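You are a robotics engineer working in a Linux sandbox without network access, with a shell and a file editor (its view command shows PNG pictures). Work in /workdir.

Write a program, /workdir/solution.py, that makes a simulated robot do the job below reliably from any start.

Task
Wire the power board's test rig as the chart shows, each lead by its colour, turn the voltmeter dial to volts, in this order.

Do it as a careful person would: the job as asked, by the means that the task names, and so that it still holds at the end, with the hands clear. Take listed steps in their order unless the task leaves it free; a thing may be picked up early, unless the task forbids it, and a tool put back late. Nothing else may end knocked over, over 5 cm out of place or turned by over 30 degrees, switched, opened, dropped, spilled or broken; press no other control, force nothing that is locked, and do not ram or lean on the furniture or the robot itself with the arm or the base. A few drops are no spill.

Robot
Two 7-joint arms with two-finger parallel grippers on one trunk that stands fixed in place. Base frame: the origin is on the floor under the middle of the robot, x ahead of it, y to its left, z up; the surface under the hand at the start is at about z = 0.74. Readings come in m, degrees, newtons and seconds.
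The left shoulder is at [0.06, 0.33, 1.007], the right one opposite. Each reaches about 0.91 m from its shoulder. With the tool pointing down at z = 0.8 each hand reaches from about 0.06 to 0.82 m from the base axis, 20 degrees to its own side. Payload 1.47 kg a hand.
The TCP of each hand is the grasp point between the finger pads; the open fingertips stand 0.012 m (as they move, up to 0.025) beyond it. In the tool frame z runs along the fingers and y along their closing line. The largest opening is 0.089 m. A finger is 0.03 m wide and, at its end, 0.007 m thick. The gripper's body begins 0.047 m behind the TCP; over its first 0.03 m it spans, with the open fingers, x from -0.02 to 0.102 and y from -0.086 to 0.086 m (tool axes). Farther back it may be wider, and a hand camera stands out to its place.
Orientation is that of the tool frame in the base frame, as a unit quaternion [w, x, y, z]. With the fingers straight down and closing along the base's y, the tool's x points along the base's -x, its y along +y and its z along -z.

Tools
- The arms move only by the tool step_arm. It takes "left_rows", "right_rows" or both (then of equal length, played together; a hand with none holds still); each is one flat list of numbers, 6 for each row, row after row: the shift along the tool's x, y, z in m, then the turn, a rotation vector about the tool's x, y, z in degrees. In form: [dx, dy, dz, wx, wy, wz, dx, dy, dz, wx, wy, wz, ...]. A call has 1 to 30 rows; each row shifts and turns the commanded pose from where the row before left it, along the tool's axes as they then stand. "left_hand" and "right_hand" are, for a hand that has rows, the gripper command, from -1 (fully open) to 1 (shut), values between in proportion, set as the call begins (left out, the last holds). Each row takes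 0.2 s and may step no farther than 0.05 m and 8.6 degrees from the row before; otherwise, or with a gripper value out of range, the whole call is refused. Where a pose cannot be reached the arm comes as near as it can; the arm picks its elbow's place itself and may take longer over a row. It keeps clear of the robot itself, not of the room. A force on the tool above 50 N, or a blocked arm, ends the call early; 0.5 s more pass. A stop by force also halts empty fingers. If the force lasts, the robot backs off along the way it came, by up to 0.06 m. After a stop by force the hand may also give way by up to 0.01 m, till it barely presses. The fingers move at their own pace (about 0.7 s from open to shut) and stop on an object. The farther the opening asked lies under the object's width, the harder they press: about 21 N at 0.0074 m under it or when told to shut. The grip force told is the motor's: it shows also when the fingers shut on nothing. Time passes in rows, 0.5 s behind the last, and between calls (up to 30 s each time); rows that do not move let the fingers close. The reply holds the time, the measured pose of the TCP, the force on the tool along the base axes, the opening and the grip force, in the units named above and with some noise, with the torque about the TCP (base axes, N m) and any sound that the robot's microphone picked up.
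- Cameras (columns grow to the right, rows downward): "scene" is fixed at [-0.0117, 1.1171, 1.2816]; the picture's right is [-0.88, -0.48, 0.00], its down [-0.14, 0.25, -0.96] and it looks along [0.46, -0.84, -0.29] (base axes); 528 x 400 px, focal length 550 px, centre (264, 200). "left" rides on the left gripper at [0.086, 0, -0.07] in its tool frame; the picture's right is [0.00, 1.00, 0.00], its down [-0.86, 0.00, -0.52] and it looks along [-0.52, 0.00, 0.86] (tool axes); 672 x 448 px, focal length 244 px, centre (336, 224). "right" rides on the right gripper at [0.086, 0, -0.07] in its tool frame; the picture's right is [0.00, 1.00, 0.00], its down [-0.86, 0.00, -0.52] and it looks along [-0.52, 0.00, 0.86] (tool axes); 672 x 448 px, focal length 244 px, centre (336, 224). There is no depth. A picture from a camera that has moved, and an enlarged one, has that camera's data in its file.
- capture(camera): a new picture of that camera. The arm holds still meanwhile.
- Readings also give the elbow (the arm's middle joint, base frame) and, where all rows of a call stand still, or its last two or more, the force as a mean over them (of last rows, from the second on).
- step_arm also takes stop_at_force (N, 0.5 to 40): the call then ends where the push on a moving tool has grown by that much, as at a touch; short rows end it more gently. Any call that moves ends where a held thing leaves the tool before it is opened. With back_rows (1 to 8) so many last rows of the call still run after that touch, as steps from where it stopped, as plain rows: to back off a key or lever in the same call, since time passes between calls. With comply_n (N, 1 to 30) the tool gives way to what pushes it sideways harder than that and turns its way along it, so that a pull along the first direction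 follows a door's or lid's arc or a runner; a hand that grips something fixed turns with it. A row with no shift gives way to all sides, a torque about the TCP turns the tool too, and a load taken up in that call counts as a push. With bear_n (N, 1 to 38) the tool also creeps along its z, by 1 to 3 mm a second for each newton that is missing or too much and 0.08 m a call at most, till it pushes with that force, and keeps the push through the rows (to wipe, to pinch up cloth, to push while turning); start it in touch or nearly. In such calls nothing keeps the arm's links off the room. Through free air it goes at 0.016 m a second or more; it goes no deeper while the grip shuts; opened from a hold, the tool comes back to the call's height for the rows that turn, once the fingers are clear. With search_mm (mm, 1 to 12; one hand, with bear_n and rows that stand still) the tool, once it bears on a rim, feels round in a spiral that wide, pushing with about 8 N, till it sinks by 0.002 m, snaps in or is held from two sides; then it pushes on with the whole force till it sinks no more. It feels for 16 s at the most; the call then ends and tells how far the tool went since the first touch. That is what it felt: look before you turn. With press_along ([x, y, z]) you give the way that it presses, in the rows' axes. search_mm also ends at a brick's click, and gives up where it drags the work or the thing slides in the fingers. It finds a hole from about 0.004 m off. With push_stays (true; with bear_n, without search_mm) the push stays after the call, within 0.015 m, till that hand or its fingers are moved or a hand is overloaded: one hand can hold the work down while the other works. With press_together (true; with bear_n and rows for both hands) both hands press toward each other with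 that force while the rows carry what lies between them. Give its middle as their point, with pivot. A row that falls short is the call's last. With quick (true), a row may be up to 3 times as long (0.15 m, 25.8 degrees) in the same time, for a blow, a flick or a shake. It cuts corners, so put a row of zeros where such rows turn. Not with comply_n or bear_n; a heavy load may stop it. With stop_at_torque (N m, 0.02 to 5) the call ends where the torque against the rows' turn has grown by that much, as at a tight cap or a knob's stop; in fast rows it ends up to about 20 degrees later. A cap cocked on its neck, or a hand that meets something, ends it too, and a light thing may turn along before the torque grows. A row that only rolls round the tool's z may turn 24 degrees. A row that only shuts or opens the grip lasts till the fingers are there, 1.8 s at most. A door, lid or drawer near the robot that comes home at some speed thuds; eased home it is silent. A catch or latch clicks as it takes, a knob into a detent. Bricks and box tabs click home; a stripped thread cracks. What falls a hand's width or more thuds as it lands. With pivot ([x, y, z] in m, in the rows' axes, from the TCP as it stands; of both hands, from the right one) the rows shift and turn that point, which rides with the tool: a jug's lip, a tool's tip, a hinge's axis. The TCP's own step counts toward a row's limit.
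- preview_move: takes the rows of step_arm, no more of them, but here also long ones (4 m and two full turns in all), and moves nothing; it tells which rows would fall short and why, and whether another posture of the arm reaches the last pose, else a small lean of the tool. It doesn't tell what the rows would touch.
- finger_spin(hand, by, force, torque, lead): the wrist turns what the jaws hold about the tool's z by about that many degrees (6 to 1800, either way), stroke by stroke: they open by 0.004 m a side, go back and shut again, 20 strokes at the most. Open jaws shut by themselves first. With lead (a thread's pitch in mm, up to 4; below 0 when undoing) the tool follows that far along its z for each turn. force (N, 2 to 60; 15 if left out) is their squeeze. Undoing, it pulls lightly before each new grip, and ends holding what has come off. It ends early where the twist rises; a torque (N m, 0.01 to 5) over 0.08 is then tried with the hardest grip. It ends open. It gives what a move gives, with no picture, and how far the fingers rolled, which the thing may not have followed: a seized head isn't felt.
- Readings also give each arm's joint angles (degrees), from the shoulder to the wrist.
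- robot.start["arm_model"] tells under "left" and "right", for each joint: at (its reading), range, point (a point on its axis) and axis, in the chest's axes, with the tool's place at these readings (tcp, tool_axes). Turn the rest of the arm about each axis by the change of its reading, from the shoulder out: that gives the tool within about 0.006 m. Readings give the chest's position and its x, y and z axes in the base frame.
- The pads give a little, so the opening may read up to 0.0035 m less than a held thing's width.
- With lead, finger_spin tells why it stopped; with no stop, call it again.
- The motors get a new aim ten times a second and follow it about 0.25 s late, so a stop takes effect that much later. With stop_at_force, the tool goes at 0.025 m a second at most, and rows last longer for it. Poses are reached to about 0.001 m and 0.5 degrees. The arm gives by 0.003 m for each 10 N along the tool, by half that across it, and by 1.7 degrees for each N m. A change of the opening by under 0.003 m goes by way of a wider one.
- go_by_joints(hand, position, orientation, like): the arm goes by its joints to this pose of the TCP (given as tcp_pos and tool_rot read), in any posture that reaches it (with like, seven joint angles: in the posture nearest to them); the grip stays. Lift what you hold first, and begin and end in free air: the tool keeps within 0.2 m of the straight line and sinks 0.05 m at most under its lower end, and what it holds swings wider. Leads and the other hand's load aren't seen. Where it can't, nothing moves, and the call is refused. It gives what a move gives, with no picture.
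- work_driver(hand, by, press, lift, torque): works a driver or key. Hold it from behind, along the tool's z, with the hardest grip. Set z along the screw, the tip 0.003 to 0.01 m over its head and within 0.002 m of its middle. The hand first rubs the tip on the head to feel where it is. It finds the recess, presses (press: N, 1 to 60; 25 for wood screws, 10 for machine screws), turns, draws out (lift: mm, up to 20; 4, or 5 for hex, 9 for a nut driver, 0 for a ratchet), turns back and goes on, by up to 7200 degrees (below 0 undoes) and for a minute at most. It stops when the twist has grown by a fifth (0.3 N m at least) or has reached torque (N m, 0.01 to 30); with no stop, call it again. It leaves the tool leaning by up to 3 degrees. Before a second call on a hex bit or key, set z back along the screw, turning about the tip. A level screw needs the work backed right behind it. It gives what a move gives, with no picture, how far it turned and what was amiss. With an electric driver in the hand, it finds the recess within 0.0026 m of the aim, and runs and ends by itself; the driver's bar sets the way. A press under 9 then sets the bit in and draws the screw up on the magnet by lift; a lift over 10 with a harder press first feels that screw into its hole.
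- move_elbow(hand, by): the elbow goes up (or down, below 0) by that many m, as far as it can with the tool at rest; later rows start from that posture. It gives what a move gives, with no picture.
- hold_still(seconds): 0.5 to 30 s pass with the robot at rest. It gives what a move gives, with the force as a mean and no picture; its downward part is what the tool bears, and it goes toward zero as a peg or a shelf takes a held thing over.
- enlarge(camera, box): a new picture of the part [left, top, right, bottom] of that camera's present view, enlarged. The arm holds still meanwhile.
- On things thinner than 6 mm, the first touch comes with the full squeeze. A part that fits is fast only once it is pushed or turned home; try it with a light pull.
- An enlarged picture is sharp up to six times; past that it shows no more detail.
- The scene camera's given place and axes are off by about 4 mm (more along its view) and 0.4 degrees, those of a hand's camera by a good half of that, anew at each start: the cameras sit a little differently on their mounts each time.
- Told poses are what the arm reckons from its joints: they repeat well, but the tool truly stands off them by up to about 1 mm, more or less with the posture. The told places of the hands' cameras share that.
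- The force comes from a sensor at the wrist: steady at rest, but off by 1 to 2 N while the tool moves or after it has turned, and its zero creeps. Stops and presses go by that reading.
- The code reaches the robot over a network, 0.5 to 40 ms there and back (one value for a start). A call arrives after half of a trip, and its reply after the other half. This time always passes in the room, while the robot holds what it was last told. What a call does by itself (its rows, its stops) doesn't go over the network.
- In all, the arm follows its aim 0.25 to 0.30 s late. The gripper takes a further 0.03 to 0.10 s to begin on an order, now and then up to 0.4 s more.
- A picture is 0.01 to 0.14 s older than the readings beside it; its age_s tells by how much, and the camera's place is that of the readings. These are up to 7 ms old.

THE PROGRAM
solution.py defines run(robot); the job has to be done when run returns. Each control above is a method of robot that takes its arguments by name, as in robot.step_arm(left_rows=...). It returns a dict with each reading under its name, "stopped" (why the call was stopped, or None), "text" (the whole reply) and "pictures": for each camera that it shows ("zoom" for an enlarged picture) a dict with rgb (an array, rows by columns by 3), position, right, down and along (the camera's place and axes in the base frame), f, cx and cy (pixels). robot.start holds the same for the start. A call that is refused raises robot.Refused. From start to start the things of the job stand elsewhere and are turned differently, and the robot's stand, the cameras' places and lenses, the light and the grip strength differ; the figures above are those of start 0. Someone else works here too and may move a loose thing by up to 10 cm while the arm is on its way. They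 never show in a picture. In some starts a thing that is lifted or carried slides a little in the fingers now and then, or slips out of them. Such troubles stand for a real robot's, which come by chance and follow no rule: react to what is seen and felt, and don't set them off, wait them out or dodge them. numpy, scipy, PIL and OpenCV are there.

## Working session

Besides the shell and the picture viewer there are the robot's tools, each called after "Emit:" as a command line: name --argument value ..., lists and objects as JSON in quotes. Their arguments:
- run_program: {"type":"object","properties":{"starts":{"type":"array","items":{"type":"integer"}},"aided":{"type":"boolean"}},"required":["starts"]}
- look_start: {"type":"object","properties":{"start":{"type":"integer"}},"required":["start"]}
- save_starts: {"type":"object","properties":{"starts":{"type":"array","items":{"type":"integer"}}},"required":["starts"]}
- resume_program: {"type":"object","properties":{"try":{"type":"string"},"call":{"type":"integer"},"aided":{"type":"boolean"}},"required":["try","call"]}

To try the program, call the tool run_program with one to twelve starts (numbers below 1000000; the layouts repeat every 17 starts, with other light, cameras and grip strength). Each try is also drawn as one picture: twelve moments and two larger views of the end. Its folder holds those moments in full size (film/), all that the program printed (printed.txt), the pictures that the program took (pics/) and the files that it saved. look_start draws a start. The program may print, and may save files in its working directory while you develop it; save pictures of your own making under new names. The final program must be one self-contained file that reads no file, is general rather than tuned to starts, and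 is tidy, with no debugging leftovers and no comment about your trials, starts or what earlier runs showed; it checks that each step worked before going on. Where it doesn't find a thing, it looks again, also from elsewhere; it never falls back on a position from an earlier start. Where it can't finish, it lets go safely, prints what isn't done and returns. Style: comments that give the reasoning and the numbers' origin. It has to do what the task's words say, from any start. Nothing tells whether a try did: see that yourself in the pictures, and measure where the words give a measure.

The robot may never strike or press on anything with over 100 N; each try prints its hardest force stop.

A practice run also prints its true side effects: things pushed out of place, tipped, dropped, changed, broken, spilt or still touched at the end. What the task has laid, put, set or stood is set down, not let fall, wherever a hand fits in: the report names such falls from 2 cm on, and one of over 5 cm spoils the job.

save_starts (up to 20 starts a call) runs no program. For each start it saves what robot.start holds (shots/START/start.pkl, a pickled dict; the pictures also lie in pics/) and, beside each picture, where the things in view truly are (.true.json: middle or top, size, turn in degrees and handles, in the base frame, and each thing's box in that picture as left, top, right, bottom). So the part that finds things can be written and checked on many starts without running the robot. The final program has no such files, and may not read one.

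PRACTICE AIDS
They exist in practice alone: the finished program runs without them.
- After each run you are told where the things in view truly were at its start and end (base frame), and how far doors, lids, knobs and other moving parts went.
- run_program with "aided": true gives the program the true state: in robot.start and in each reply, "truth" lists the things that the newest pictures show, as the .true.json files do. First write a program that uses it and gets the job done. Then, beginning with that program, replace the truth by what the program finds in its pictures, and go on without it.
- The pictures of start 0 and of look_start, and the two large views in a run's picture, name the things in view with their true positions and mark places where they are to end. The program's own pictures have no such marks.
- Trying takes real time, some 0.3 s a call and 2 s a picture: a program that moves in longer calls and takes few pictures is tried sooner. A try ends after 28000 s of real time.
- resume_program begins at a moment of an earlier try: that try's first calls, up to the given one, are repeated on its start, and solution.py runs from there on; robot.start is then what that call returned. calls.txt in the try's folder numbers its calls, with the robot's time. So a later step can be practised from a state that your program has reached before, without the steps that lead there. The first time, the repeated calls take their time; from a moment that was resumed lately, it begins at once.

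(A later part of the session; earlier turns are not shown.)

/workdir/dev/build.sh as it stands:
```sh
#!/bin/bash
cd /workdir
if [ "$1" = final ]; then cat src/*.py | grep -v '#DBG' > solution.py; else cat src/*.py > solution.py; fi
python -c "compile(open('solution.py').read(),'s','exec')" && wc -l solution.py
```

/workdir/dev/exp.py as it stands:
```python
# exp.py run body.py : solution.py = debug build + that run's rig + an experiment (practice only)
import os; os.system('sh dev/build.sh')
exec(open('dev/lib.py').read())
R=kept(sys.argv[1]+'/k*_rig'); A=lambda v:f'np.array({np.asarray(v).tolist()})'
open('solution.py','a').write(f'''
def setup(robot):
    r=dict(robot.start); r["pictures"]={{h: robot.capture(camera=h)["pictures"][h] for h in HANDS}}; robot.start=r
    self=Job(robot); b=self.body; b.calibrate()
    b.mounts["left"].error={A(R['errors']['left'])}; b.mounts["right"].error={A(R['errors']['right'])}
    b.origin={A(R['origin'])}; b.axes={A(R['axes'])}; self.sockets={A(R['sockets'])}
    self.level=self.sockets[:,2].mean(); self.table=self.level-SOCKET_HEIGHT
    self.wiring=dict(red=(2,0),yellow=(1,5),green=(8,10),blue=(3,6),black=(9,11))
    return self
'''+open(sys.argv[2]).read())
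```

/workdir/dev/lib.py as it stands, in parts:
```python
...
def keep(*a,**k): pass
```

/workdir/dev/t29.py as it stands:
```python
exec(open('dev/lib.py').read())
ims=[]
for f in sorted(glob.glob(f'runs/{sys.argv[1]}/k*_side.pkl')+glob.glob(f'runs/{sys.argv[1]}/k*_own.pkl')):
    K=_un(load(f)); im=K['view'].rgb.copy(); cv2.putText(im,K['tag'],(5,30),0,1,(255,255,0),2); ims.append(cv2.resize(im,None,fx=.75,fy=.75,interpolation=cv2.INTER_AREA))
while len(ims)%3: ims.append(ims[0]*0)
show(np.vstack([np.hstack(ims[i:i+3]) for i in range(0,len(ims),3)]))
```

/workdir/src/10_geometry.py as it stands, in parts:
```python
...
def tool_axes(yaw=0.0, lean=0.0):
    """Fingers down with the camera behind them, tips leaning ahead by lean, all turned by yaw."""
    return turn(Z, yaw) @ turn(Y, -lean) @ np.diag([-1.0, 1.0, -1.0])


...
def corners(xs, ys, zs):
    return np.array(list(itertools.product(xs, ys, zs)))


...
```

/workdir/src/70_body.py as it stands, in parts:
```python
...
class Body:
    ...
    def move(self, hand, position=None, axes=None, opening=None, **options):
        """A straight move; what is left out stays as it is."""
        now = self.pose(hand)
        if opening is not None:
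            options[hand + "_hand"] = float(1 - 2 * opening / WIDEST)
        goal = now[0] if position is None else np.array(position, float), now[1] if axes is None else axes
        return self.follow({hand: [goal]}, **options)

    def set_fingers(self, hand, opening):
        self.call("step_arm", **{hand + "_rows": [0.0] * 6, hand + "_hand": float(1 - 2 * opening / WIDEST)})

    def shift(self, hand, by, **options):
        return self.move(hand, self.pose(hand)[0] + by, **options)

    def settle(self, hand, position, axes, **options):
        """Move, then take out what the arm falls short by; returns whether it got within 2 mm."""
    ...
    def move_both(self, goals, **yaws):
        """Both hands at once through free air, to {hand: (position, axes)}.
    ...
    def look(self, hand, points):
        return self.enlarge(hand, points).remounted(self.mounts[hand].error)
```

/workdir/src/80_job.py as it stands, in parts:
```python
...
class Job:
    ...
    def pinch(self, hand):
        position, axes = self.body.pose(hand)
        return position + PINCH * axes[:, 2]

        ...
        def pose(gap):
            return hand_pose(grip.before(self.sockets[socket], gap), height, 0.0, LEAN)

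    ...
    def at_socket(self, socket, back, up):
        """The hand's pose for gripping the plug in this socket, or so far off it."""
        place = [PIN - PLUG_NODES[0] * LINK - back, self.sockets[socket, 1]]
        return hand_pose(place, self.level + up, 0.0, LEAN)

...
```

View /tmp/a.png

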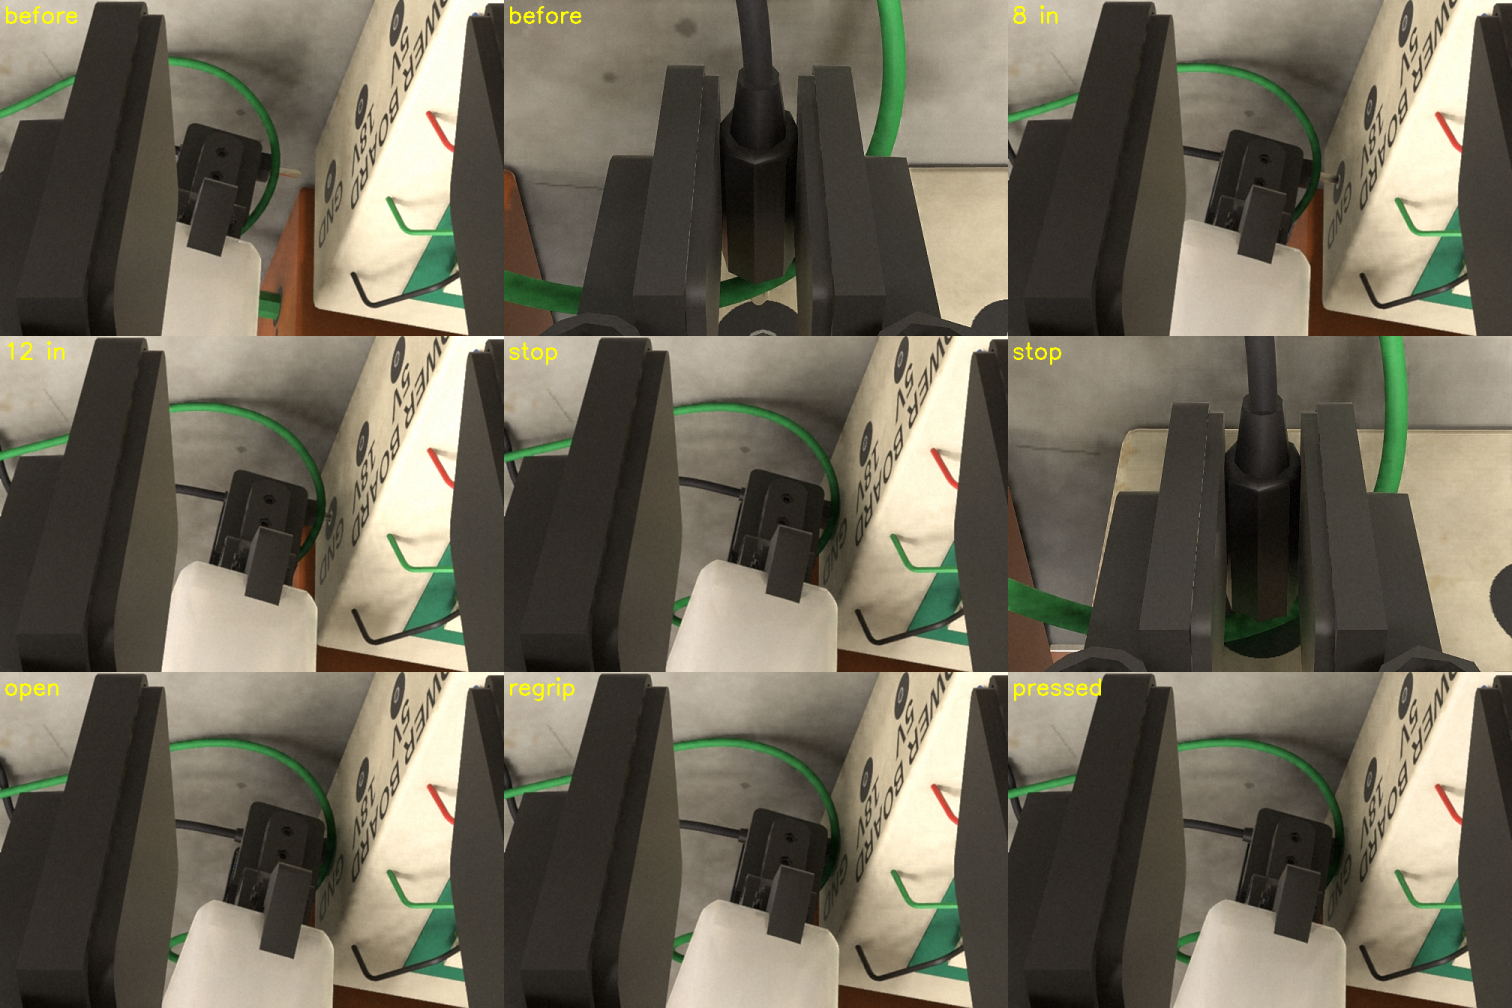

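```bash
cd /workdir && export OMP_NUM_THREADS=1 && sed -n 338,400p runs/021_start70/log.txt | grep -v keep | sed -e 's/ j\[[^]]*\]//' | cut -c1-170; cat src/60_plan.py
```

```text
WIRE green 8 right [-0.174 -0.228] -153 0.09
  635.6 l [-215.7  417.3  360.6] yaw 0 F[0.2, 0.2, 0.1] o32.6 
  635.6 r [-173.1 -227.2  198.7] yaw -153 F[-0.7, 2.0, 0.3] o32.6 
  637.0 r [-172.6 -227.4  130.2] yaw -153 F[-1.0, 1.4, 0.1] o24.4 
  638.2 r [-172.8 -227.5  128.8] yaw -153 F[-0.6, 1.9, 0.3] o24.4 
  641.3 r [-169.9 -228.8   79. ] yaw -153 F[-0.6, 1.6, 0.2] o22.6 
  644.3 r [-171.2 -228.2   33.2] yaw -153 F[-0.1, 0.3, 0.0] o22.6 
  646.8 r [-171.3 -228.    26.6] yaw -153 F[-0.1, -0.3, 0.1] o22.6 stopped in row 10 : changed by as much as was asked; the commanded pose now lies on the row's line, as 
  touch -0.1
  647.6 r [-171.3 -228.    26.6] yaw -153 F[-0.2, -0.2, -0.1] o22.6 
  648.5 r [-171.3 -228.    26.5] yaw -153 F[0.0, -0.4, -0.4] o11.8 
  650.7 r [-139.6 -212.8   29.4] yaw -153 F[-0.2, 0.1, -0.3] o11.8 
  660.9 r [ -82.3 -103.3   74.1] yaw -0 F[1.1, -1.8, -0.2] o11.8 
  662.2 r [ -63.8 -103.2   74.6] yaw -0 F[-0.4, -0.3, 0.3] o11.8 
  664.0 r [ -51.5 -103.2   62.4] yaw 0 F[-0.3, 0.1, 0.3] o11.8 
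  666.1 r [ -37.3 -102.9   61.8] yaw 0 F[-3.3, 0.0, -1.3] o11.8 
  670.4 r [ -29.4 -103.1   59.7] yaw 0 F[-1.0, -0.5, 0.8] o11.8 stopped in row 19 : changed by as much as was asked; the commanded pose now lies on the row's line, as far
  687.6 r [ -28.5 -103.3   62.7] yaw 1 F[-3.8, 8.2, -11.4] o11.8 the right tool went since the first touch: [0.0012, -0.0003, 0.003]
  704.5 r [ -27.6 -100.3   61.7] yaw -1 F[-11.3, -2.2, 0.0] o11.5 the right tool went since the first touch: [0.0005, 0.0033, -0.0011]
  depth [-1.5 -2.9  0.9] False
  FAIL not plugged in
  707.7 r [ -59.7 -100.5   63.1] yaw -1 F[0.1, 0.2, -0.2] o11.8 
  716.3 r [-170.4 -228.7   73.7] yaw -153 F[0.0, 2.3, -0.2] o11.8 
  719.1 r [-170.4 -228.6   32.7] yaw -153 F[-0.6, -0.8, 0.2] o11.8 
  721.5 r [-170.2 -228.2   26.5] yaw -153 F[0.2, -0.4, 0.5] o11.5 stopped in row 10 : changed by as much as was asked; the commanded pose now lies on the row's line, as f
  touch -0.2
  722.5 r [-169.9 -228.1   26.6] yaw -153 F[0.5, 0.2, 0.5] o20.7 
  723.7 r [-170.1 -228.4   42.4] yaw -153 F[-0.3, -0.4, -0.7] o20.7 
  724.7 r [-170.1 -228.4   42.3] yaw -153 F[-0.4, -0.4, -0.3] o31.4 
  726.9 r [-169.6 -228.4   82.4] yaw -153 F[-0.3, 0.2, 0.2] o31.4 
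  736.2 r [-168.7 -228.2  301.8] yaw -153 F[0.1, 0.3, -0.1] o31.4 
  741.0 l [-170.1  299.7  390.8] yaw 0 F[-0.2, 0.2, -0.1] o32.6 
  741.0 r [-169.9 -299.7  390. ] yaw -0 F[0.3, -1.8, 0.0] o31.4 
SURVEY {'red': [2, 0], 'yellow': [1, 5], 'green': [10], 'blue': [3, 6], 'black': [11]} [] 5
  plan [('green', 8, 0.32, 0.49), ('black', 9, 0.05, 0.54)]
WIRE green 8 right [-0.167 -0.234] -106 0.32
  746.9 l [-213.9  418.2  359.8] yaw 0 F[0.1, -0.1, 0.2] o32.6 
  746.9 r [-166.2 -232.1  198.8] yaw -106 F[0.9, 0.0, 0.0] o31.4 
  748.3 r [-166.7 -232.5  129.4] yaw -106 F[0.5, -0.9, -0.5] o23.7 
  751.6 r [-167.2 -234.1   78.8] yaw -102 F[0.2, -0.7, -0.1] o23.7 
  754.6 r [-167.3 -233.5   33.2] yaw -102 F[0.4, 0.4, -0.1] o23.7 
  756.8 r [-167.1 -233.4   26.4] yaw -102 F[0.0, 0.0, 0.3] o23.7 stopped in row 8 : changed by as much as was asked; the commanded pose now lies on the row's line, as far
  touch -0.4
  757.6 r [-167.2 -233.5   26.4] yaw -102 F[-0.2, 0.3, 0.4] o23.7 
  758.5 r [-167.1 -233.5   27.5] yaw -102 F[0.2, -0.1, 0.5] o11.8 
  768.7 r [ -59.  -103.1   72.7] yaw -0 F[0.3, -1.7, -0.1] o11.8 
  770.5 r [ -45.  -102.9   62.6] yaw 0 F[0.0, -0.1, -0.1] o11.8 
  772.8 r [ -34.4 -102.5   61.3] yaw -0 F[-7.7, -1.8, 1.6] o11.8 
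  775.9 r [ -34.  -101.7   61. ] yaw 0 F[-1.2, -0.2, 0.7] o11.8 stopped in row 13 : changed by as much as was asked; the commanded pose now lies on the row's line, as far
  792.8 r [-33.7 -99.3  66.6] yaw 1 F[-8.8, 2.7, -0.5] o11.8 the right tool went since the first touch: [0.0001, 0.0019, 0.0061]
  805.9 r [ -30.2 -101.7   68.7] yaw -0 F[-1.0, 0.1, 0.3] o11.8 the right tool went since the first touch: [0.0035, -0.0022, 0.0019] stopped in row 2 : it sank and bears 
  depth [ 7.1 -1.5 -6.3] False
  FAIL not plugged in
  808.5 r [ -57.5 -101.3   69.2] yaw -0 F[-0.4, 0.3, -0.6] o11.8 
  817.1 r [-167.1 -234.3   72. ] yaw -102 F[-0.1, 1.7, 0.1] o11.8 
  819.6 r [-167.1 -234.2   32.9] yaw -102 F[-0.2, -0.1, 0.2] o11.8 
  821.8 r [-166.8 -234.3   27.3] yaw -102 F[0.0, -0.3, 0.5] o11.8 stopped in row 8 : changed by as much as was asked; the commanded pose now lies on the row's line, as fa
  touch 0.6


# ---------------------------------------------------------------- what to do next
# Risks and costs are weighed against one more move of a hand, which counts 1.

CARRY_LIFT, SHIFT_LIFT = 0.047, 0.022    # over the hanging cables; over a lying plug
SNUG = 0.017                             # the least opening that goes down round a plug
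SAFE = 0.5                               # a grip of less risk is likelier to work than not


def cost_of(option):
    return option[0]


@dataclass
class Step:
    """Wiring one plug, which takes its lead from one state to another."""
    start: int
    end: int
    lead: Lead       # turned so that this plug comes first
    socket: int
    track: np.ndarray


class Bench:
    """The leads as last seen, and what the hands can do with them."""

    def __init__(self, table, leads, sockets, wiring, shoulders, failures):
        self.table, self.leads, self.sockets, self.wiring = table, leads, sockets, wiring
        self.shoulders, self.failures = shoulders, failures

    def leeway(self, hand, place, yaw, lean):
        """The margin (m; a degree counts 2 mm) to the end of the arm's reach and of its wrist's turn.

        From the arm's own bearing the last joint turns the hand 3 to 353 degrees outward; the elbow adds 25."""
        to = place - self.shoulders[hand]
        wrist = np.linalg.norm(to - 0.28 * np.sin(np.radians(lean)) * heading(yaw), axis=-1)
        outward = SIDE[hand] * (yaw - yaw_of(to))
        return np.min([REACH - wrist, wrist - 0.17, 0.002 * (outward + 25), 0.002 * (378 - outward)], 0)

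    def arms_for(self, *sockets):
        """The (hand, laps of its wrist) that reach any of these sockets; failing that, the nearest."""
        places = self.sockets[list(sockets), :2] - [0.02, 0]
        margins = {(hand, laps): self.leeway(hand, places, wound(hand, 0.0, laps), LEAN).max()
                   for hand in HANDS for laps in (0, 1)}
        return [arm for arm, margin in margins.items() if margin >= min(0.0, max(margins.values()))]

    def loose_ends(self, lead):
        """The lead turned so that each loose plug comes first, with the sockets that it may go to."""
        return [(turned, [socket for socket in self.wiring[lead.colour] if socket not in lead.homes])
                for turned in (lead, lead.flipped()) if turned.homes[0] is None]

    def others(self, lead):
        return [each for each in self.leads if each.colour != lead.colour]

    def blamed(self, lead, places):
        """How much has lately come to nothing with this lead at these places."""
        return sum(weight * (np.linalg.norm(places - where, axis=-1) < 0.02)
                   for colour, where, weight in self.failures if colour == lead.colour)

    def span(self, *leads):
        """From the middle of one lead's two sockets to that of another's."""
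        return np.ptp([self.sockets[list(self.wiring[lead.colour]), 1].mean() for lead in leads])

    def hook_cost(self, lead, over):
        """A lead that runs under another and is carried back over it hooks it and drags it along.

        That costs little while both have slack, and the farther apart their sockets are, the less they have."""
        return 0.1 + 5 * self.span(lead, over) ** 2

    def holders(self, lead):
        """The leads, further wired than this one, that are linked with it like rings and would leave it too short.

        Two linked cables of 0.42 m span 0.31 m, once their bends are taken off."""
        return [each for each in self.others(lead) if each.homes.count(None) < lead.homes.count(None)
                and self.span(lead, each) > 0.31 and len(lead.under(each)) and len(each.under(lead))]

    def beside(self, lead, node):
        """All that fingers at this node have to miss. A trace that has run twice along one cable is no second one."""
        own, far = outline(lead), np.abs(FINE - node) > 6
        far &= ~meets(own[:, :2], resampled(own[~far], 100), 0.0025) | (own[:, 2] > 0.003)
        return np.vstack([own[far]] + [outline(each) for each in self.others(lead)])

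    def grips(self, lead, nodes, arms, lean):
        """The best grip at each of these nodes for each arm, best first. With a lean it faces the pin."""
        grips = []
        for node in nodes:
            things, (place, along) = self.beside(lead, node), facing_at(lead.chain, node)
            pinned = meets(lead.chain[:2], things, 0.013).any()
            skews = np.tile([0, -10, 10] if lean else [0, -10, 10, -20, 20], 1 if lean else 2)
            yaws = along + skews + 180 * (np.arange(len(skews)) >= 5)
            own = outline(lead)[np.abs(FINE - node) <= 1.5]
            openings = 2 * (np.abs((own[:, :2] - place) @ heading(yaws + 90).T) + own[:, 2:]).max(0) + 0.005
            room = gaps(place, yaws, openings[:, None], things).min(1)
            risks = doubt(room, 0.002) + doubt(farthest(yaws, lean) - place[0], 0.002) + 0.006 * np.abs(skews)
            hidden = lead.shows[round(node)] < 0.55
            risks += self.blamed(lead, place) + hidden + (not self.table.inside(place, 0.005))
            for hand, laps in arms:
                wrists = wound(hand, yaws, laps)
                total = risks + doubt(self.leeway(hand, place, wrists, lean) + 0.004, 0.002)
                # A grip for shifting is best where the wrist can still turn both ways.
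                total += 0.0003 * np.abs(SIDE[hand] * wrists - (0 if lean else 70))
                total += 0.05 * np.linalg.norm(place - self.shoulders[hand])
                best = total.argmin()
                grips.append(Grip(lead, node, hand, laps, place, wrists[best], lean,
                                  openings[best] + np.clip(room[best], 0, 0.007), total[best], pinned))
        return sorted(grips, key=lambda grip: grip.risk)

    def out_of_reach(self, chains, sockets, spread):
        """For the first plug of these chains: the chance that no hand can take it to a socket, and by how much."""
        place, yaw = facing_at(chains, PLUG_NODES[0])
        margin = np.max([np.minimum(self.leeway(hand, place, wound(hand, yaw + skew, laps), LEAN),
                                    farthest(yaw + skew, LEAN) - place[..., 0] + 0.005)
                         for hand, laps in self.arms_for(*sockets) for skew in (-10, 0, 10)], 0)
        return doubt(margin, spread), np.maximum(-margin, 0)

    @staticmethod
    def covered(chains, things, spread):
        """For the first plug of these chains: the chance that these things are in the fingers' way."""
        return doubt(gaps(*facing_at(chains, PLUG_NODES[0]), SNUG, things).min(-1), spread)

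    def futures(self, lead):
        """All that may become of a lead as it is wired, and the steps between these states."""
        states, steps = [lead], []
        for number, state in enumerate(states):
            for turned, sockets in self.loose_ends(state):
                place, yaw = facing_at(turned.chain, PLUG_NODES[0])
                grip = Grip(turned, PLUG_NODES[0], HANDS[0], 0, place, yaw, LEAN, SNUG)
                ways = np.array([[*grip.way_to_socket(socket), [*grip.before(socket, -PIN), 0.0]]
                                 for socket in self.sockets[sockets]])
                for socket, way, chain in zip(sockets, ways, drag(grip, ways, CARRY_LIFT, False)):
                    track = resampled(np.vstack([place, way[:, :2]]), 70)
                    steps.append(Step(number, len(states), turned, socket, track))
                    states.append(replace(turned, chain=chain, homes=(socket, turned.homes[1])))
        return states, steps

    def step_costs(self, mine, step, outlines, axes):
        """The chance that a step finds its plug hindered, and its effort, for all states of the other leads.

        For each lead, outlines holds its states' shapes, and axes their numbers along an axis of its own."""
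        lead = step.lead
        moved = np.linalg.norm(self.leads[mine].chain[[BODY, -1 - BODY]] - lead.chain[BODY], axis=1).min()
        spread = 0.002 + min(0.02, 0.3 * moved) + 0.004 * (step.start > 0)     # what is dragged is less sure
        free = 1 - self.covered(lead.chain, outline(lead)[FINE > 10], spread)
        free *= 1 - 0.6 * self.out_of_reach(lead.chain, [step.socket], spread)[0]
        effort = 0.4 * np.linalg.norm(lead.chain[0] - self.sockets[step.socket, :2])
        for number, (theirs, shapes, state) in enumerate(zip(self.leads, outlines, axes)):
            if number != mine:
                free = free * (1 - self.covered(lead.chain, shapes, spread + 0.015 * (state.ravel() > 0)))[state]
                hooks = np.array([meets(step.track, each).any() and meets(lead.chain, each).any() for each in shapes])
                # What moves later lies on top; if both have moved by then, either may.
                on_top = np.where(state > 0, 0.5 if step.start else 1, len(lead.under(theirs)) > 0)
                effort = effort + hooks[state] * on_top * self.hook_cost(lead, theirs)
        return 1 - free, effort

    def next_plugs(self):
        """Each (grip, socket) to go on with, best first; a grip may be too risky to use as things lie.

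        A wired cable covers plugs that are still loose, so the order matters. Dynamic programming
        over the states of all leads finds the order with the fewest plugs to be freed first."""
        states, steps = zip(*map(self.futures, self.leads))
        axes = np.ix_(*(range(len(own)) for own in states))
        outlines = [np.array([outline(state) for state in own]) for own in states]
        loose = sum(np.array([None in state.homes for state in own])[axis] for own, axis in zip(states, axes))
        steps = [(mine, step, *self.step_costs(mine, step, outlines, axes))
                 for mine, own in enumerate(steps) for step in own]
        to_go, later = np.where(loose > 0, np.inf, 0.0), 0.97      # a later trouble may yet not come
        for _ in range(2 * len(self.leads)):
            for mine, step, hindered, effort in steps:
                here, there = ((slice(None),) * mine + (slice(n, n + 1),) for n in (step.start, step.end))
                to_go[here] = np.minimum(to_go[here], hindered + effort + later * to_go[there])
        choices = []
        for mine, step, hindered, effort in steps:
            if step.start == 0:
                grip = self.grips(step.lead, PLUG_NODES, self.arms_for(step.socket), LEAN)[0]
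                grip.risk += not step.lead.found[0]
                now = np.ravel(effort)[0] + (grip.risk if grip.risk < SAFE else max(np.ravel(hindered)[0], 0.7))
                after = tuple(step.end * (np.arange(len(axes)) == mine))
                choices.append((now + later * to_go[after], grip, step.socket))
        note("  plan", [(g.lead.colour, s, round(float(g.risk), 2), round(float(v), 2)) for v, g, s in sorted(choices, key=lambda c: c[0])[:4]])  #DBG
        return [choice[1:] for choice in sorted(choices, key=cost_of)]

    def hindrance(self, mover, chains, wanted, socket):
        """How much the wanted plug is hindered, and how much all other loose ones, if mover lies as these chains."""
        costs = np.zeros((2, len(chains)))
        for lead in [mover] + self.others(mover):
            for turned, sockets in self.loose_ends(lead):
                chief = lead.colour == wanted.colour and np.allclose(turned.chain[0], wanted.chain[0])
                trouble = min(self.blamed(lead, at_nodes(turned.chain, PLUG_NODES[0])), 0.6)
                if lead is mover:
                    own = chains if turned is lead else chains[:, ::-1]
                    things = [outline(turned, own)[:, FINE > 10]] + [outline(each) for each in self.others(mover)]
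                    chance, short = self.out_of_reach(own, [socket] if chief else sockets, 0.015)
                    cost = 0.7 * chance + 3 * short + sum(self.covered(own, each, 0.012) for each in things)
                    cost += 1.5 * ~self.table.inside(own[:, BODY], 0.03)
                    cost += 6 * np.maximum(self.table.beyond_edges(own[:, BODY]).max(-1), 0)
                    # A plug that failed where it lies, or isn't made out there, has to get away.
                    stays = doubt(np.linalg.norm(own[:, BODY] - turned.chain[BODY], axis=1) - 0.03, 0.01)
                    cost += (trouble + (not turned.found[0])) * stays
                    cost += sum(self.hook_cost(lead, each) * (0.3 + 4 * trouble) * meets(own, outline(each)).any(1)
                                for each in self.others(lead) if len(lead.under(each)))
                else:
                    cost = self.covered(turned.chain, outline(mover, chains), 0.012)
                    cost += self.hook_cost(lead, mover) * (0.3 + 4 * trouble) * meets(chains, outline(lead)).any(1)
                costs[int(not chief)] += cost
        return costs

    def shift_grips(self, mover, middle, count):
        """So many safe grips along a lead, as near to this node as may be."""
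        first, last = 0 if mover.found[0] else 10, NODES - (0 if mover.found[1] else 10)     # the rest is a guess
        nodes = [n for n in (PLUG_NODES[0], *CABLE_NODES, NODES - 1 - PLUG_NODES[0])
                 if first <= n < last and mover.heights()[int(n)] < 0.007]
        grips, chosen = self.grips(mover, nodes, [(hand, 0) for hand in HANDS], 0.0), []
        for grip in sorted(grips, key=lambda each: each.risk + 0.015 * abs(each.node - middle)):
            if grip.risk < SAFE and all(abs(grip.node - each.node) > 3 for each in chosen):
                chosen.append(grip)
        return chosen[:count]

    def shift_ways(self, grip, chance):
        """Random ways for this grip that the hand can go, and the wired end of its lead allows."""
        places = grip.place + heading(chance.uniform(0, 360, 600)) * 0.03 * 14 ** chance.uniform(size=(600, 1))
        yaws = grip.yaw + chance.normal(0, 35, 600)
        if grip.node < 12 and grip.lead.homes[0] is None:      # half of them turn its plug toward the sockets
            yaws[::2] -= wrap(facing_at(grip.lead.chain, BODY)[1])
        fit = (self.leeway(grip.hand, places, yaws, 0.0) > 0.005) & self.table.inside(places, 0.04)
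        fit &= places[:, 0] < np.minimum(farthest(yaws, 0.0), -0.06)
        for home, links in zip(grip.lead.homes, (grip.node, NODES - 1 - grip.node)):
            if home is not None:
                fit &= np.linalg.norm(places - self.sockets[home, :2] + [0.06, 0], axis=1) < 0.85 * (links - 7) * LINK
        return np.array([grip.way_to(place, yaw, 5) for place, yaw in zip(places[fit], yaws[fit])]).reshape(-1, 5, 3)

    def side_effects(self, grip, ways, chains):
        """The cost of each way for its length, for cable left over the edge and for what it does to other leads."""
        ends = ways[:, -1]
        track, swept = np.linspace(grip.place, ends[:, :2], 40), np.linspace(grip.lead.chain, chains, 16)[3:]
        cost = 0.5 * np.linalg.norm(ends[:, :2] - grip.place, axis=1) + 0.0005 * np.abs(ends[:, 2] - grip.yaw)
        cost += 0.02 * ((~self.table.inside(chains, 0.0)).sum(1) - (~self.table.inside(grip.lead.chain, 0.0)).sum())
        for each in self.others(grip.lead):
            cost += 0.15 * doubt(gaps(ends[:, :2], ends[:, 2], grip.opening, outline(each)).min(1), 0.004)
            if len(grip.lead.under(each)):      # carried over it, it hooks it
                cost += (0.4 + self.hook_cost(grip.lead, each)) * meets(track, outline(each), 0.01).any(0)
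            if any(home is not None for home in each.homes):      # it slips under where the other hangs
                cost += 0.3 * meets(swept, each.chain[each.heights() > 0.012], 0.012).any((0, 2))
        return cost

    def shifts(self, wanted, socket, chance):
        """(cost, grip, way) of moves that help this plug to its socket: of its lead, or of one that is in its way."""
        options = []
        for mover in [wanted] + self.others(wanted):
            room = gaps(*facing_at(wanted.chain, PLUG_NODES[0]), SNUG, outline(mover))
            if mover is wanted:
                middle = 0
            elif room.min() < 0.004:
                middle = FINE[room.argmin()]
            elif len(wanted.under(mover)):
                middle = np.linalg.norm(mover.chain - wanted.chain[wanted.under(mover)[0]], axis=1).argmin()
            else:
                continue
            now = self.hindrance(mover, mover.chain[None], wanted, socket)
            for grip in self.shift_grips(mover, middle, 6 if mover is wanted else 3):
                ways = self.shift_ways(grip, chance)[:70]
                if not len(ways):
                    continue
                chains = drag(grip, ways, SHIFT_LIFT, True)
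                chief, rest = self.hindrance(mover, chains, wanted, socket) - now
                costs = chief + 0.3 * rest + self.side_effects(grip, ways, chains) + grip.risk
                costs += 0.004 * abs(grip.node - middle)     # the farther the grip, the less sure the forecast
                helps = chief < -0.25
                if helps.any():
                    best = np.where(helps, costs, np.inf).argmin()
                    options.append((costs[best], grip, ways[best]))
                    grip.foreseen = chains[best]  #DBG
        note("  shifts", wanted.colour, [(g.lead.colour, g.node, g.hand[0], round(float(g.risk), 2), round(float(v), 2)) for v, g, *_ in sorted(options, key=lambda c: c[0])[:5]])  #DBG
        return options

    def draws(self, grip, knot, chance):
        """(cost, grip, way) of moves that draw a lead's first plug toward the node where it is caught, and past it."""
        lead, ways = grip.lead, self.shift_ways(grip, chance)
        # How much is yet to come through afterwards; what holds the lead gives by some 0.1 m first.
        left = grip.node * LINK + 0.1 - np.linalg.norm(ways[:, -1, :2] - lead.chain[knot], axis=1)
        best = np.argsort(np.abs(left))[:50]
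        if not len(best):
            return []
        ways, chains = ways[best], drag(grip, ways[best], SHIFT_LIFT, True)
        costs = 5 * np.maximum(left[best], 0) + self.side_effects(grip, ways, chains) + grip.risk
        costs += 0.3 * self.hindrance(lead, chains, lead, self.wiring[lead.colour][0])[1]
        grip.foreseen = chains[costs.argmin()]  #DBG
        return [(cost, grip, way) for cost, way in zip(costs, ways)]

    def unlinkings(self, chance):
        """The moves that draw a loose end through its link with a lead that is wired at both ends."""
        options = []
        for lead in self.leads:
            for holder, (turned, _) in itertools.product(self.holders(lead), self.loose_ends(lead)):
                knot = np.flatnonzero(meets(turned.chain, holder.chain, 0.013))[-1]
                if None not in holder.homes:
                    for grip in [each for each in self.shift_grips(turned, knot + 6, 12) if each.node > knot][:3]:
                        options += self.draws(grip, knot, chance)
        return options

    def unpluggings(self, lead, chance):
        """The moves that take a lead's wired plug, which comes last, and draw the whole lead out by it."""
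        if lead.homes[1] is None:
            return []
        loose, place = replace(lead, homes=(None, None)), self.sockets[lead.homes[1], :2] - [0.06, 0]
        grips = [Grip(loose, NODES - 1 - PLUG_NODES[0], hand, laps, place, 0.0, LEAN, SNUG)
                 for hand, laps in self.arms_for(lead.homes[1]) if laps == 0]
        return [option for grip in grips for option in self.draws(grip, NODES // 2, chance)]
```

```bash
cd /workdir && export OMP_NUM_THREADS=1 && grep -E " (664.0) s" runs/021_start70/calls.txt; cat > dev/e1.py <<'E'
def run(robot):
    j=setup(robot); b=j.body; K=8; S=j.sockets[K]; n=[0]
    def snap(tag):
        v=b.look("left", S+corners([-.075,.015],[0],[-.02,.02])); keep("side",view=v,tag=tag,pose=b.pose("right"))
    def own(tag):
        p=j.pinch("right"); v=b.look("right", p+corners([-.03,.045],[-.02,.02],[0])); keep("own",view=v,tag=tag,pose=b.pose("right"))
    b.move_both({"left":(np.array([-.05,S[1]+.24,j.table+.3]),tool_axes(-40,0))},left=-40)
    b.settle("left",np.array([-.03,S[1]+.24,j.table+.13]),tool_axes(-42,20),step=.02,stop_at_force=5,opening=.088)
    snap("before"); own("before")
    p0,R=b.pose("right")
    b.move("right",p0+[.015,0,0],R,step=.002,stop_at_force=9); snap("8 in")
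    b.move("right",p0+[.033,0,0],R,step=.001,stop_at_force=18); snap("stop"); own("stop")
    b.set_fingers("right",.02); snap("open")
    b.settle("right",*j.at_socket(K,.001,.001),step=.004); b.set_fingers("right",0); snap("regrip")
    b.shift("right",.016*X,step=.001,stop_at_force=16); snap("pressed"); own("pressed")
E
python dev/exp.py 021_start70 dev/e1.py
```

```text
281 664.0 s step_arm
1831 solution.py
```

Emit:
resume_program --try "021_start70" --call 281

```text
start 70: the program ran to its end; ended at 692 s after 22 calls; force stops 0; side effects: rig green a is still touched; picture: runs/023_start70/film.png
truly, at the start (base frame, m): red test lead middle [0.33, 0.173, 0.743]; red test plug middle [0.463, 0.183, 0.746], turned 83.0 degrees; red test plug middle [0.448, 0.131, 0.746], turned 85.0 degrees; yellow test lead middle [0.295, 0.355, 0.743]; yellow test plug middle [0.424, 0.333, 0.746], turned 68.0 degrees; yellow test plug middle [0.403, 0.281, 0.746], turned 68.0 degrees; blue test lead middle [0.399, -0.089, 0.743]; blue test plug middle [0.522, -0.135, 0.746], turned 57.0 degrees; blue test plug middle [0.492, -0.182, 0.746], turned 57.0 degrees; green test lead middle [0.385, 0.077, 0.744]; green test plug middle [0.505, 0.026, 0.746], turned 54.0 degrees; green test plug middle [0.473, -0.02, 0.746], turned 54.0 degrees; black test lead middle [0.277, -0.212, 0.743]; black test plug middle [0.39, -0.149, 0.746], turned 107.0 degrees; black test plug middle [0.407, -0.202, 0.746], turned 107.0 degrees; voltmeter dial middle [0.585, -0.285, 0.848], turned to 0.0 degrees (shut 0.0, open 120.0)
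truly, at the end (base frame, m): red test lead middle [0.439, 0.267, 0.764]; red test plug middle [0.533, 0.241, 0.782], turned 90.0 degrees; red test plug middle [0.533, 0.376, 0.782], turned 91.0 degrees; yellow test lead middle [0.426, 0.193, 0.761]; yellow test plug middle [0.533, 0.324, 0.782], turned 90.0 degrees; yellow test plug middle [0.533, 0.067, 0.782], turned 90.0 degrees; blue test lead middle [0.415, 0.117, 0.758]; blue test plug middle [0.533, 0.195, 0.781], turned 90.0 degrees; blue test plug middle [0.533, 0.021, 0.782], turned 90.0 degrees; green test lead middle [0.505, -0.099, 0.769]; green test plug middle [0.53, -0.071, 0.782], turned -90.0 degrees; green test plug middle [0.533, -0.208, 0.782], turned 90.0 degrees; black test lead middle [0.374, -0.272, 0.752]; black test plug middle [0.353, -0.12, 0.746], turned 172.0 degrees; black test plug middle [0.533, -0.26, 0.782], turned 90.0 degrees
truly, parts that move: voltmeter dial turns from 0 (shut) to 120 (open) degrees: 0 at the start, 0 to 0 on the way, 0 at the end
```

```bash
cd /workdir && export OMP_NUM_THREADS=1 && cat runs/023_start70/log.txt | grep -v keep | sed -e 's/ j\[[^]]*\]//' | cut -c1-130; python dev/t29.py 023_start70
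```

```text
  667.7 l [-50.4 136.4 299.9] yaw -40 F[-0.1, 0.2, 0.1] o32.6 
  675.5 l [-29.6 136.  130.5] yaw -42 F[-0.1, 0.3, 0.3] o88.1 
  676.7 l [-30.1 136.8 130.6] yaw -42 F[0.0, 0.0, -0.2] o88.1 
  678.9 r [ -37.6 -103.3   61.7] yaw 0 F[-3.4, -0.9, -0.6] o11.8 
  683.5 r [ -28.9 -103.1   59. ] yaw 0 F[-19.7, -3.7, 2.5] o11.8 
  684.9 r [ -28.7 -102.9   58.4] yaw 0 F[0.5, 0.0, 0.1] o19.6 
  686.3 r [ -17.8 -103.1   64.6] yaw 0 F[-7.2, 0.4, 0.1] o19.2 
  687.7 r [ -19.3 -103.5   64.6] yaw -0 F[0.1, 0.4, -0.1] o19.6 
  689.0 r [ -23.7 -103.3   62.6] yaw -0 F[0.8, 0.0, -0.1] o19.6 
  690.0 r [ -23.8 -103.1   62.6] yaw -0 F[0.8, 0.2, -0.2] o11.8 
  692.4 r [ -23.3 -103.    61.9] yaw -0 F[-1.1, 0.1, -0.5] o11.8 stopped in row 9 : changed by as much as was asked; the commanded
```

View /tmp/a.png

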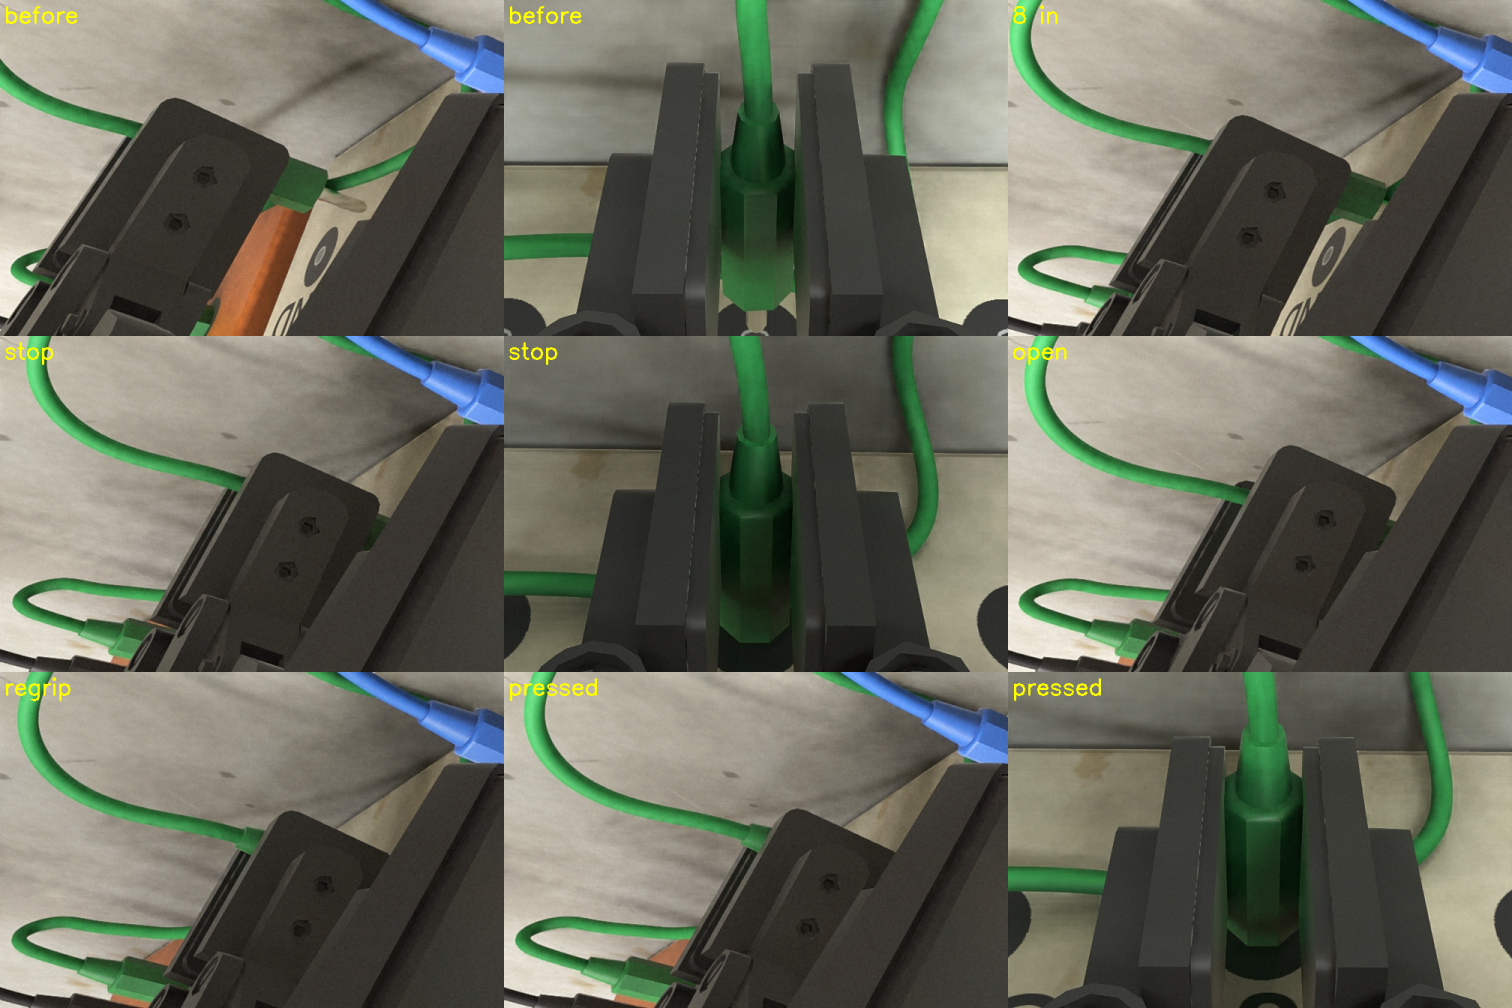

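```bash
cd /workdir && cat > dev/t30.py <<'E'
import glob,re,numpy as np
for f in sorted(glob.glob('runs/01[6-9]*/log.txt')+glob.glob('runs/021*/log.txt')):
    L=open(f).read().split('\n')
    for i,l in enumerate(L):
        if l.startswith('  depth'):
            k=i-1; ns=0
            while 'first touch' in L[k] or (float(L[k].split()[0])-float(L[k-1].split()[0])>8): ns+=1; k-=1
            if ns==0: continue
            P=lambda s:np.array([float(x) for x in re.search(r'\[([^\]]*)\]',s).group(1).split()])
            d=P(l); home=P(L[i-1])+d
            if ns==2 or 'False' in l or np.random.rand()<2:
                if 'start70' in f: continue
                print(f[5:16],ns,l.split()[-1],' '.join(str(np.round(home-P(L[j]),0).astype(int).tolist()).replace(' ','') for j in range(k-1,i)), 'T' if 'stopped' not in L[k-1] and abs(home[0]-P(L[k-1])[0])<12 else '')
E
python dev/t30.py
```

```text
016_start26 1 True [8,0,0] [2,0,4] [-2,0,-1] T
016_start26 1 True [8,0,0] [3,0,3] [-2,1,-1] T
016_start27 1 True [9,0,-1] [-3,-1,5] [-6,1,1] T
016_start28 1 True [8,0,0] [2,0,4] [-1,-1,0] T
016_start28 2 False [8,0,0] [2,0,3] [0,-1,-1] [0,-2,0] T
016_start29 1 True [8,0,0] [1,0,4] [-3,0,0] T
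016_start30 1 True [22,0,0] [15,0,1] [0,0,-2] 
016_start32 1 True [8,0,0] [0,0,3] [-4,0,0] T
016_start32 1 True [9,0,0] [1,1,4] [-4,1,1] T
018_start28 1 True [23,0,0] [14,0,0] [0,-1,-1] 
018_start35 1 True [8,0,0] [2,0,4] [-1,-1,1] T
018_start35 1 True [22,0,0] [11,0,0] [-2,0,-2] 
018_start35 1 True [22,0,0] [10,-1,0] [-4,0,-1] 
019_start37 1 True [7,0,0] [2,0,4] [-4,-1,1] T
019_start37 1 True [8,0,0] [-2,0,4] [-7,1,2] T
019_start37 1 True [8,0,0] [-1,0,4] [-6,1,0] T
019_start37 1 True [8,0,1] [-2,0,4] [-6,1,0] T
019_start38 1 True [9,0,0] [-1,0,4] [-4,1,1] T
019_start38 1 True [8,0,0] [-1,0,5] [-5,1,1] T
019_start38 2 False [23,0,0] [12,0,-1] [5,0,-1] [-1,-3,1] 
019_start38 2 True [22,0,0] [13,0,-1] [0,0,-1] [0,0,0] 
019_start39 1 True [8,1,0] [-2,0,5] [-6,0,1] T
019_start39 1 True [8,0,0] [0,0,4] [-5,2,0] T
019_start39 1 True [7,0,0] [0,0,4] [-5,0,1] T
019_start39 1 True [8,0,0] [0,0,5] [-5,1,0] T
019_start40 1 True [22,0,0] [14,0,0] [0,0,-3] 
019_start41 1 True [22,0,0] [11,0,0] [-2,0,-1] 
019_start41 1 True [8,0,1] [-4,0,4] [-7,0,1] T
019_start41 1 True [8,0,0] [-2,0,5] [-7,1,1] T
019_start41 1 True [8,0,-1] [-1,0,5] [-4,3,2] T
019_start42 1 True [8,0,0] [-2,1,5] [-6,-1,2] T
019_start42 1 True [8,0,0] [-3,0,4] [-7,1,1] T
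019_start42 1 True [8,0,0] [-3,0,4] [-7,0,1] T
019_start42 1 True [8,0,0] [-1,0,4] [-5,0,0] T
019_start42 1 True [8,0,0] [-2,0,5] [-6,0,1] T
019_start42 2 True [22,0,0] [15,0,1] [7,0,-2] [-2,-1,1] 
019_start44 2 False [22,0,0] [14,0,0] [7,-1,-2] [3,-2,-1] 
019_start44 2 True [22,0,0] [12,0,0] [5,2,1] [-2,1,5] 
019_start47 1 True [9,0,0] [-1,0,3] [-5,0,1] T
021_start55 1 True [22,0,0] [14,1,0] [1,1,-1] 
021_start55 1 True [8,-1,1] [1,0,4] [-3,0,0] T
021_start55 2 True [22,0,0] [14,0,1] [6,0,-4] [-1,2,2] 
021_start55 2 False [8,0,1] [-3,0,1] [-4,-1,-1] [-4,-3,2] T
021_start55 2 False [8,-1,1] [2,0,3] [2,-2,0] [2,-2,3] T
021_start55 2 False [22,0,0] [14,-1,0] [3,-2,2] [2,-3,-1] 
021_start62 1 True [8,0,0] [0,0,5] [-5,0,0] T
021_start62 1 True [22,0,0] [14,0,0] [0,0,-1] 
021_start62 1 True [8,0,0] [-1,0,4] [-6,1,1] T
021_start62 1 True [22,0,0] [11,0,0] [-2,0,-1] 
021_start72 1 True [22,-1,0] [12,-1,0] [0,0,0] 
021_start72 2 True [21,0,0] [14,-1,0] [2,-1,-2] [0,-1,-2] 
021_start72 1 True [22,0,0] [14,0,0] [0,0,0] 
021_start72 2 True [22,0,0] [15,0,0] [6,-1,-1] [1,-2,-1] 
```

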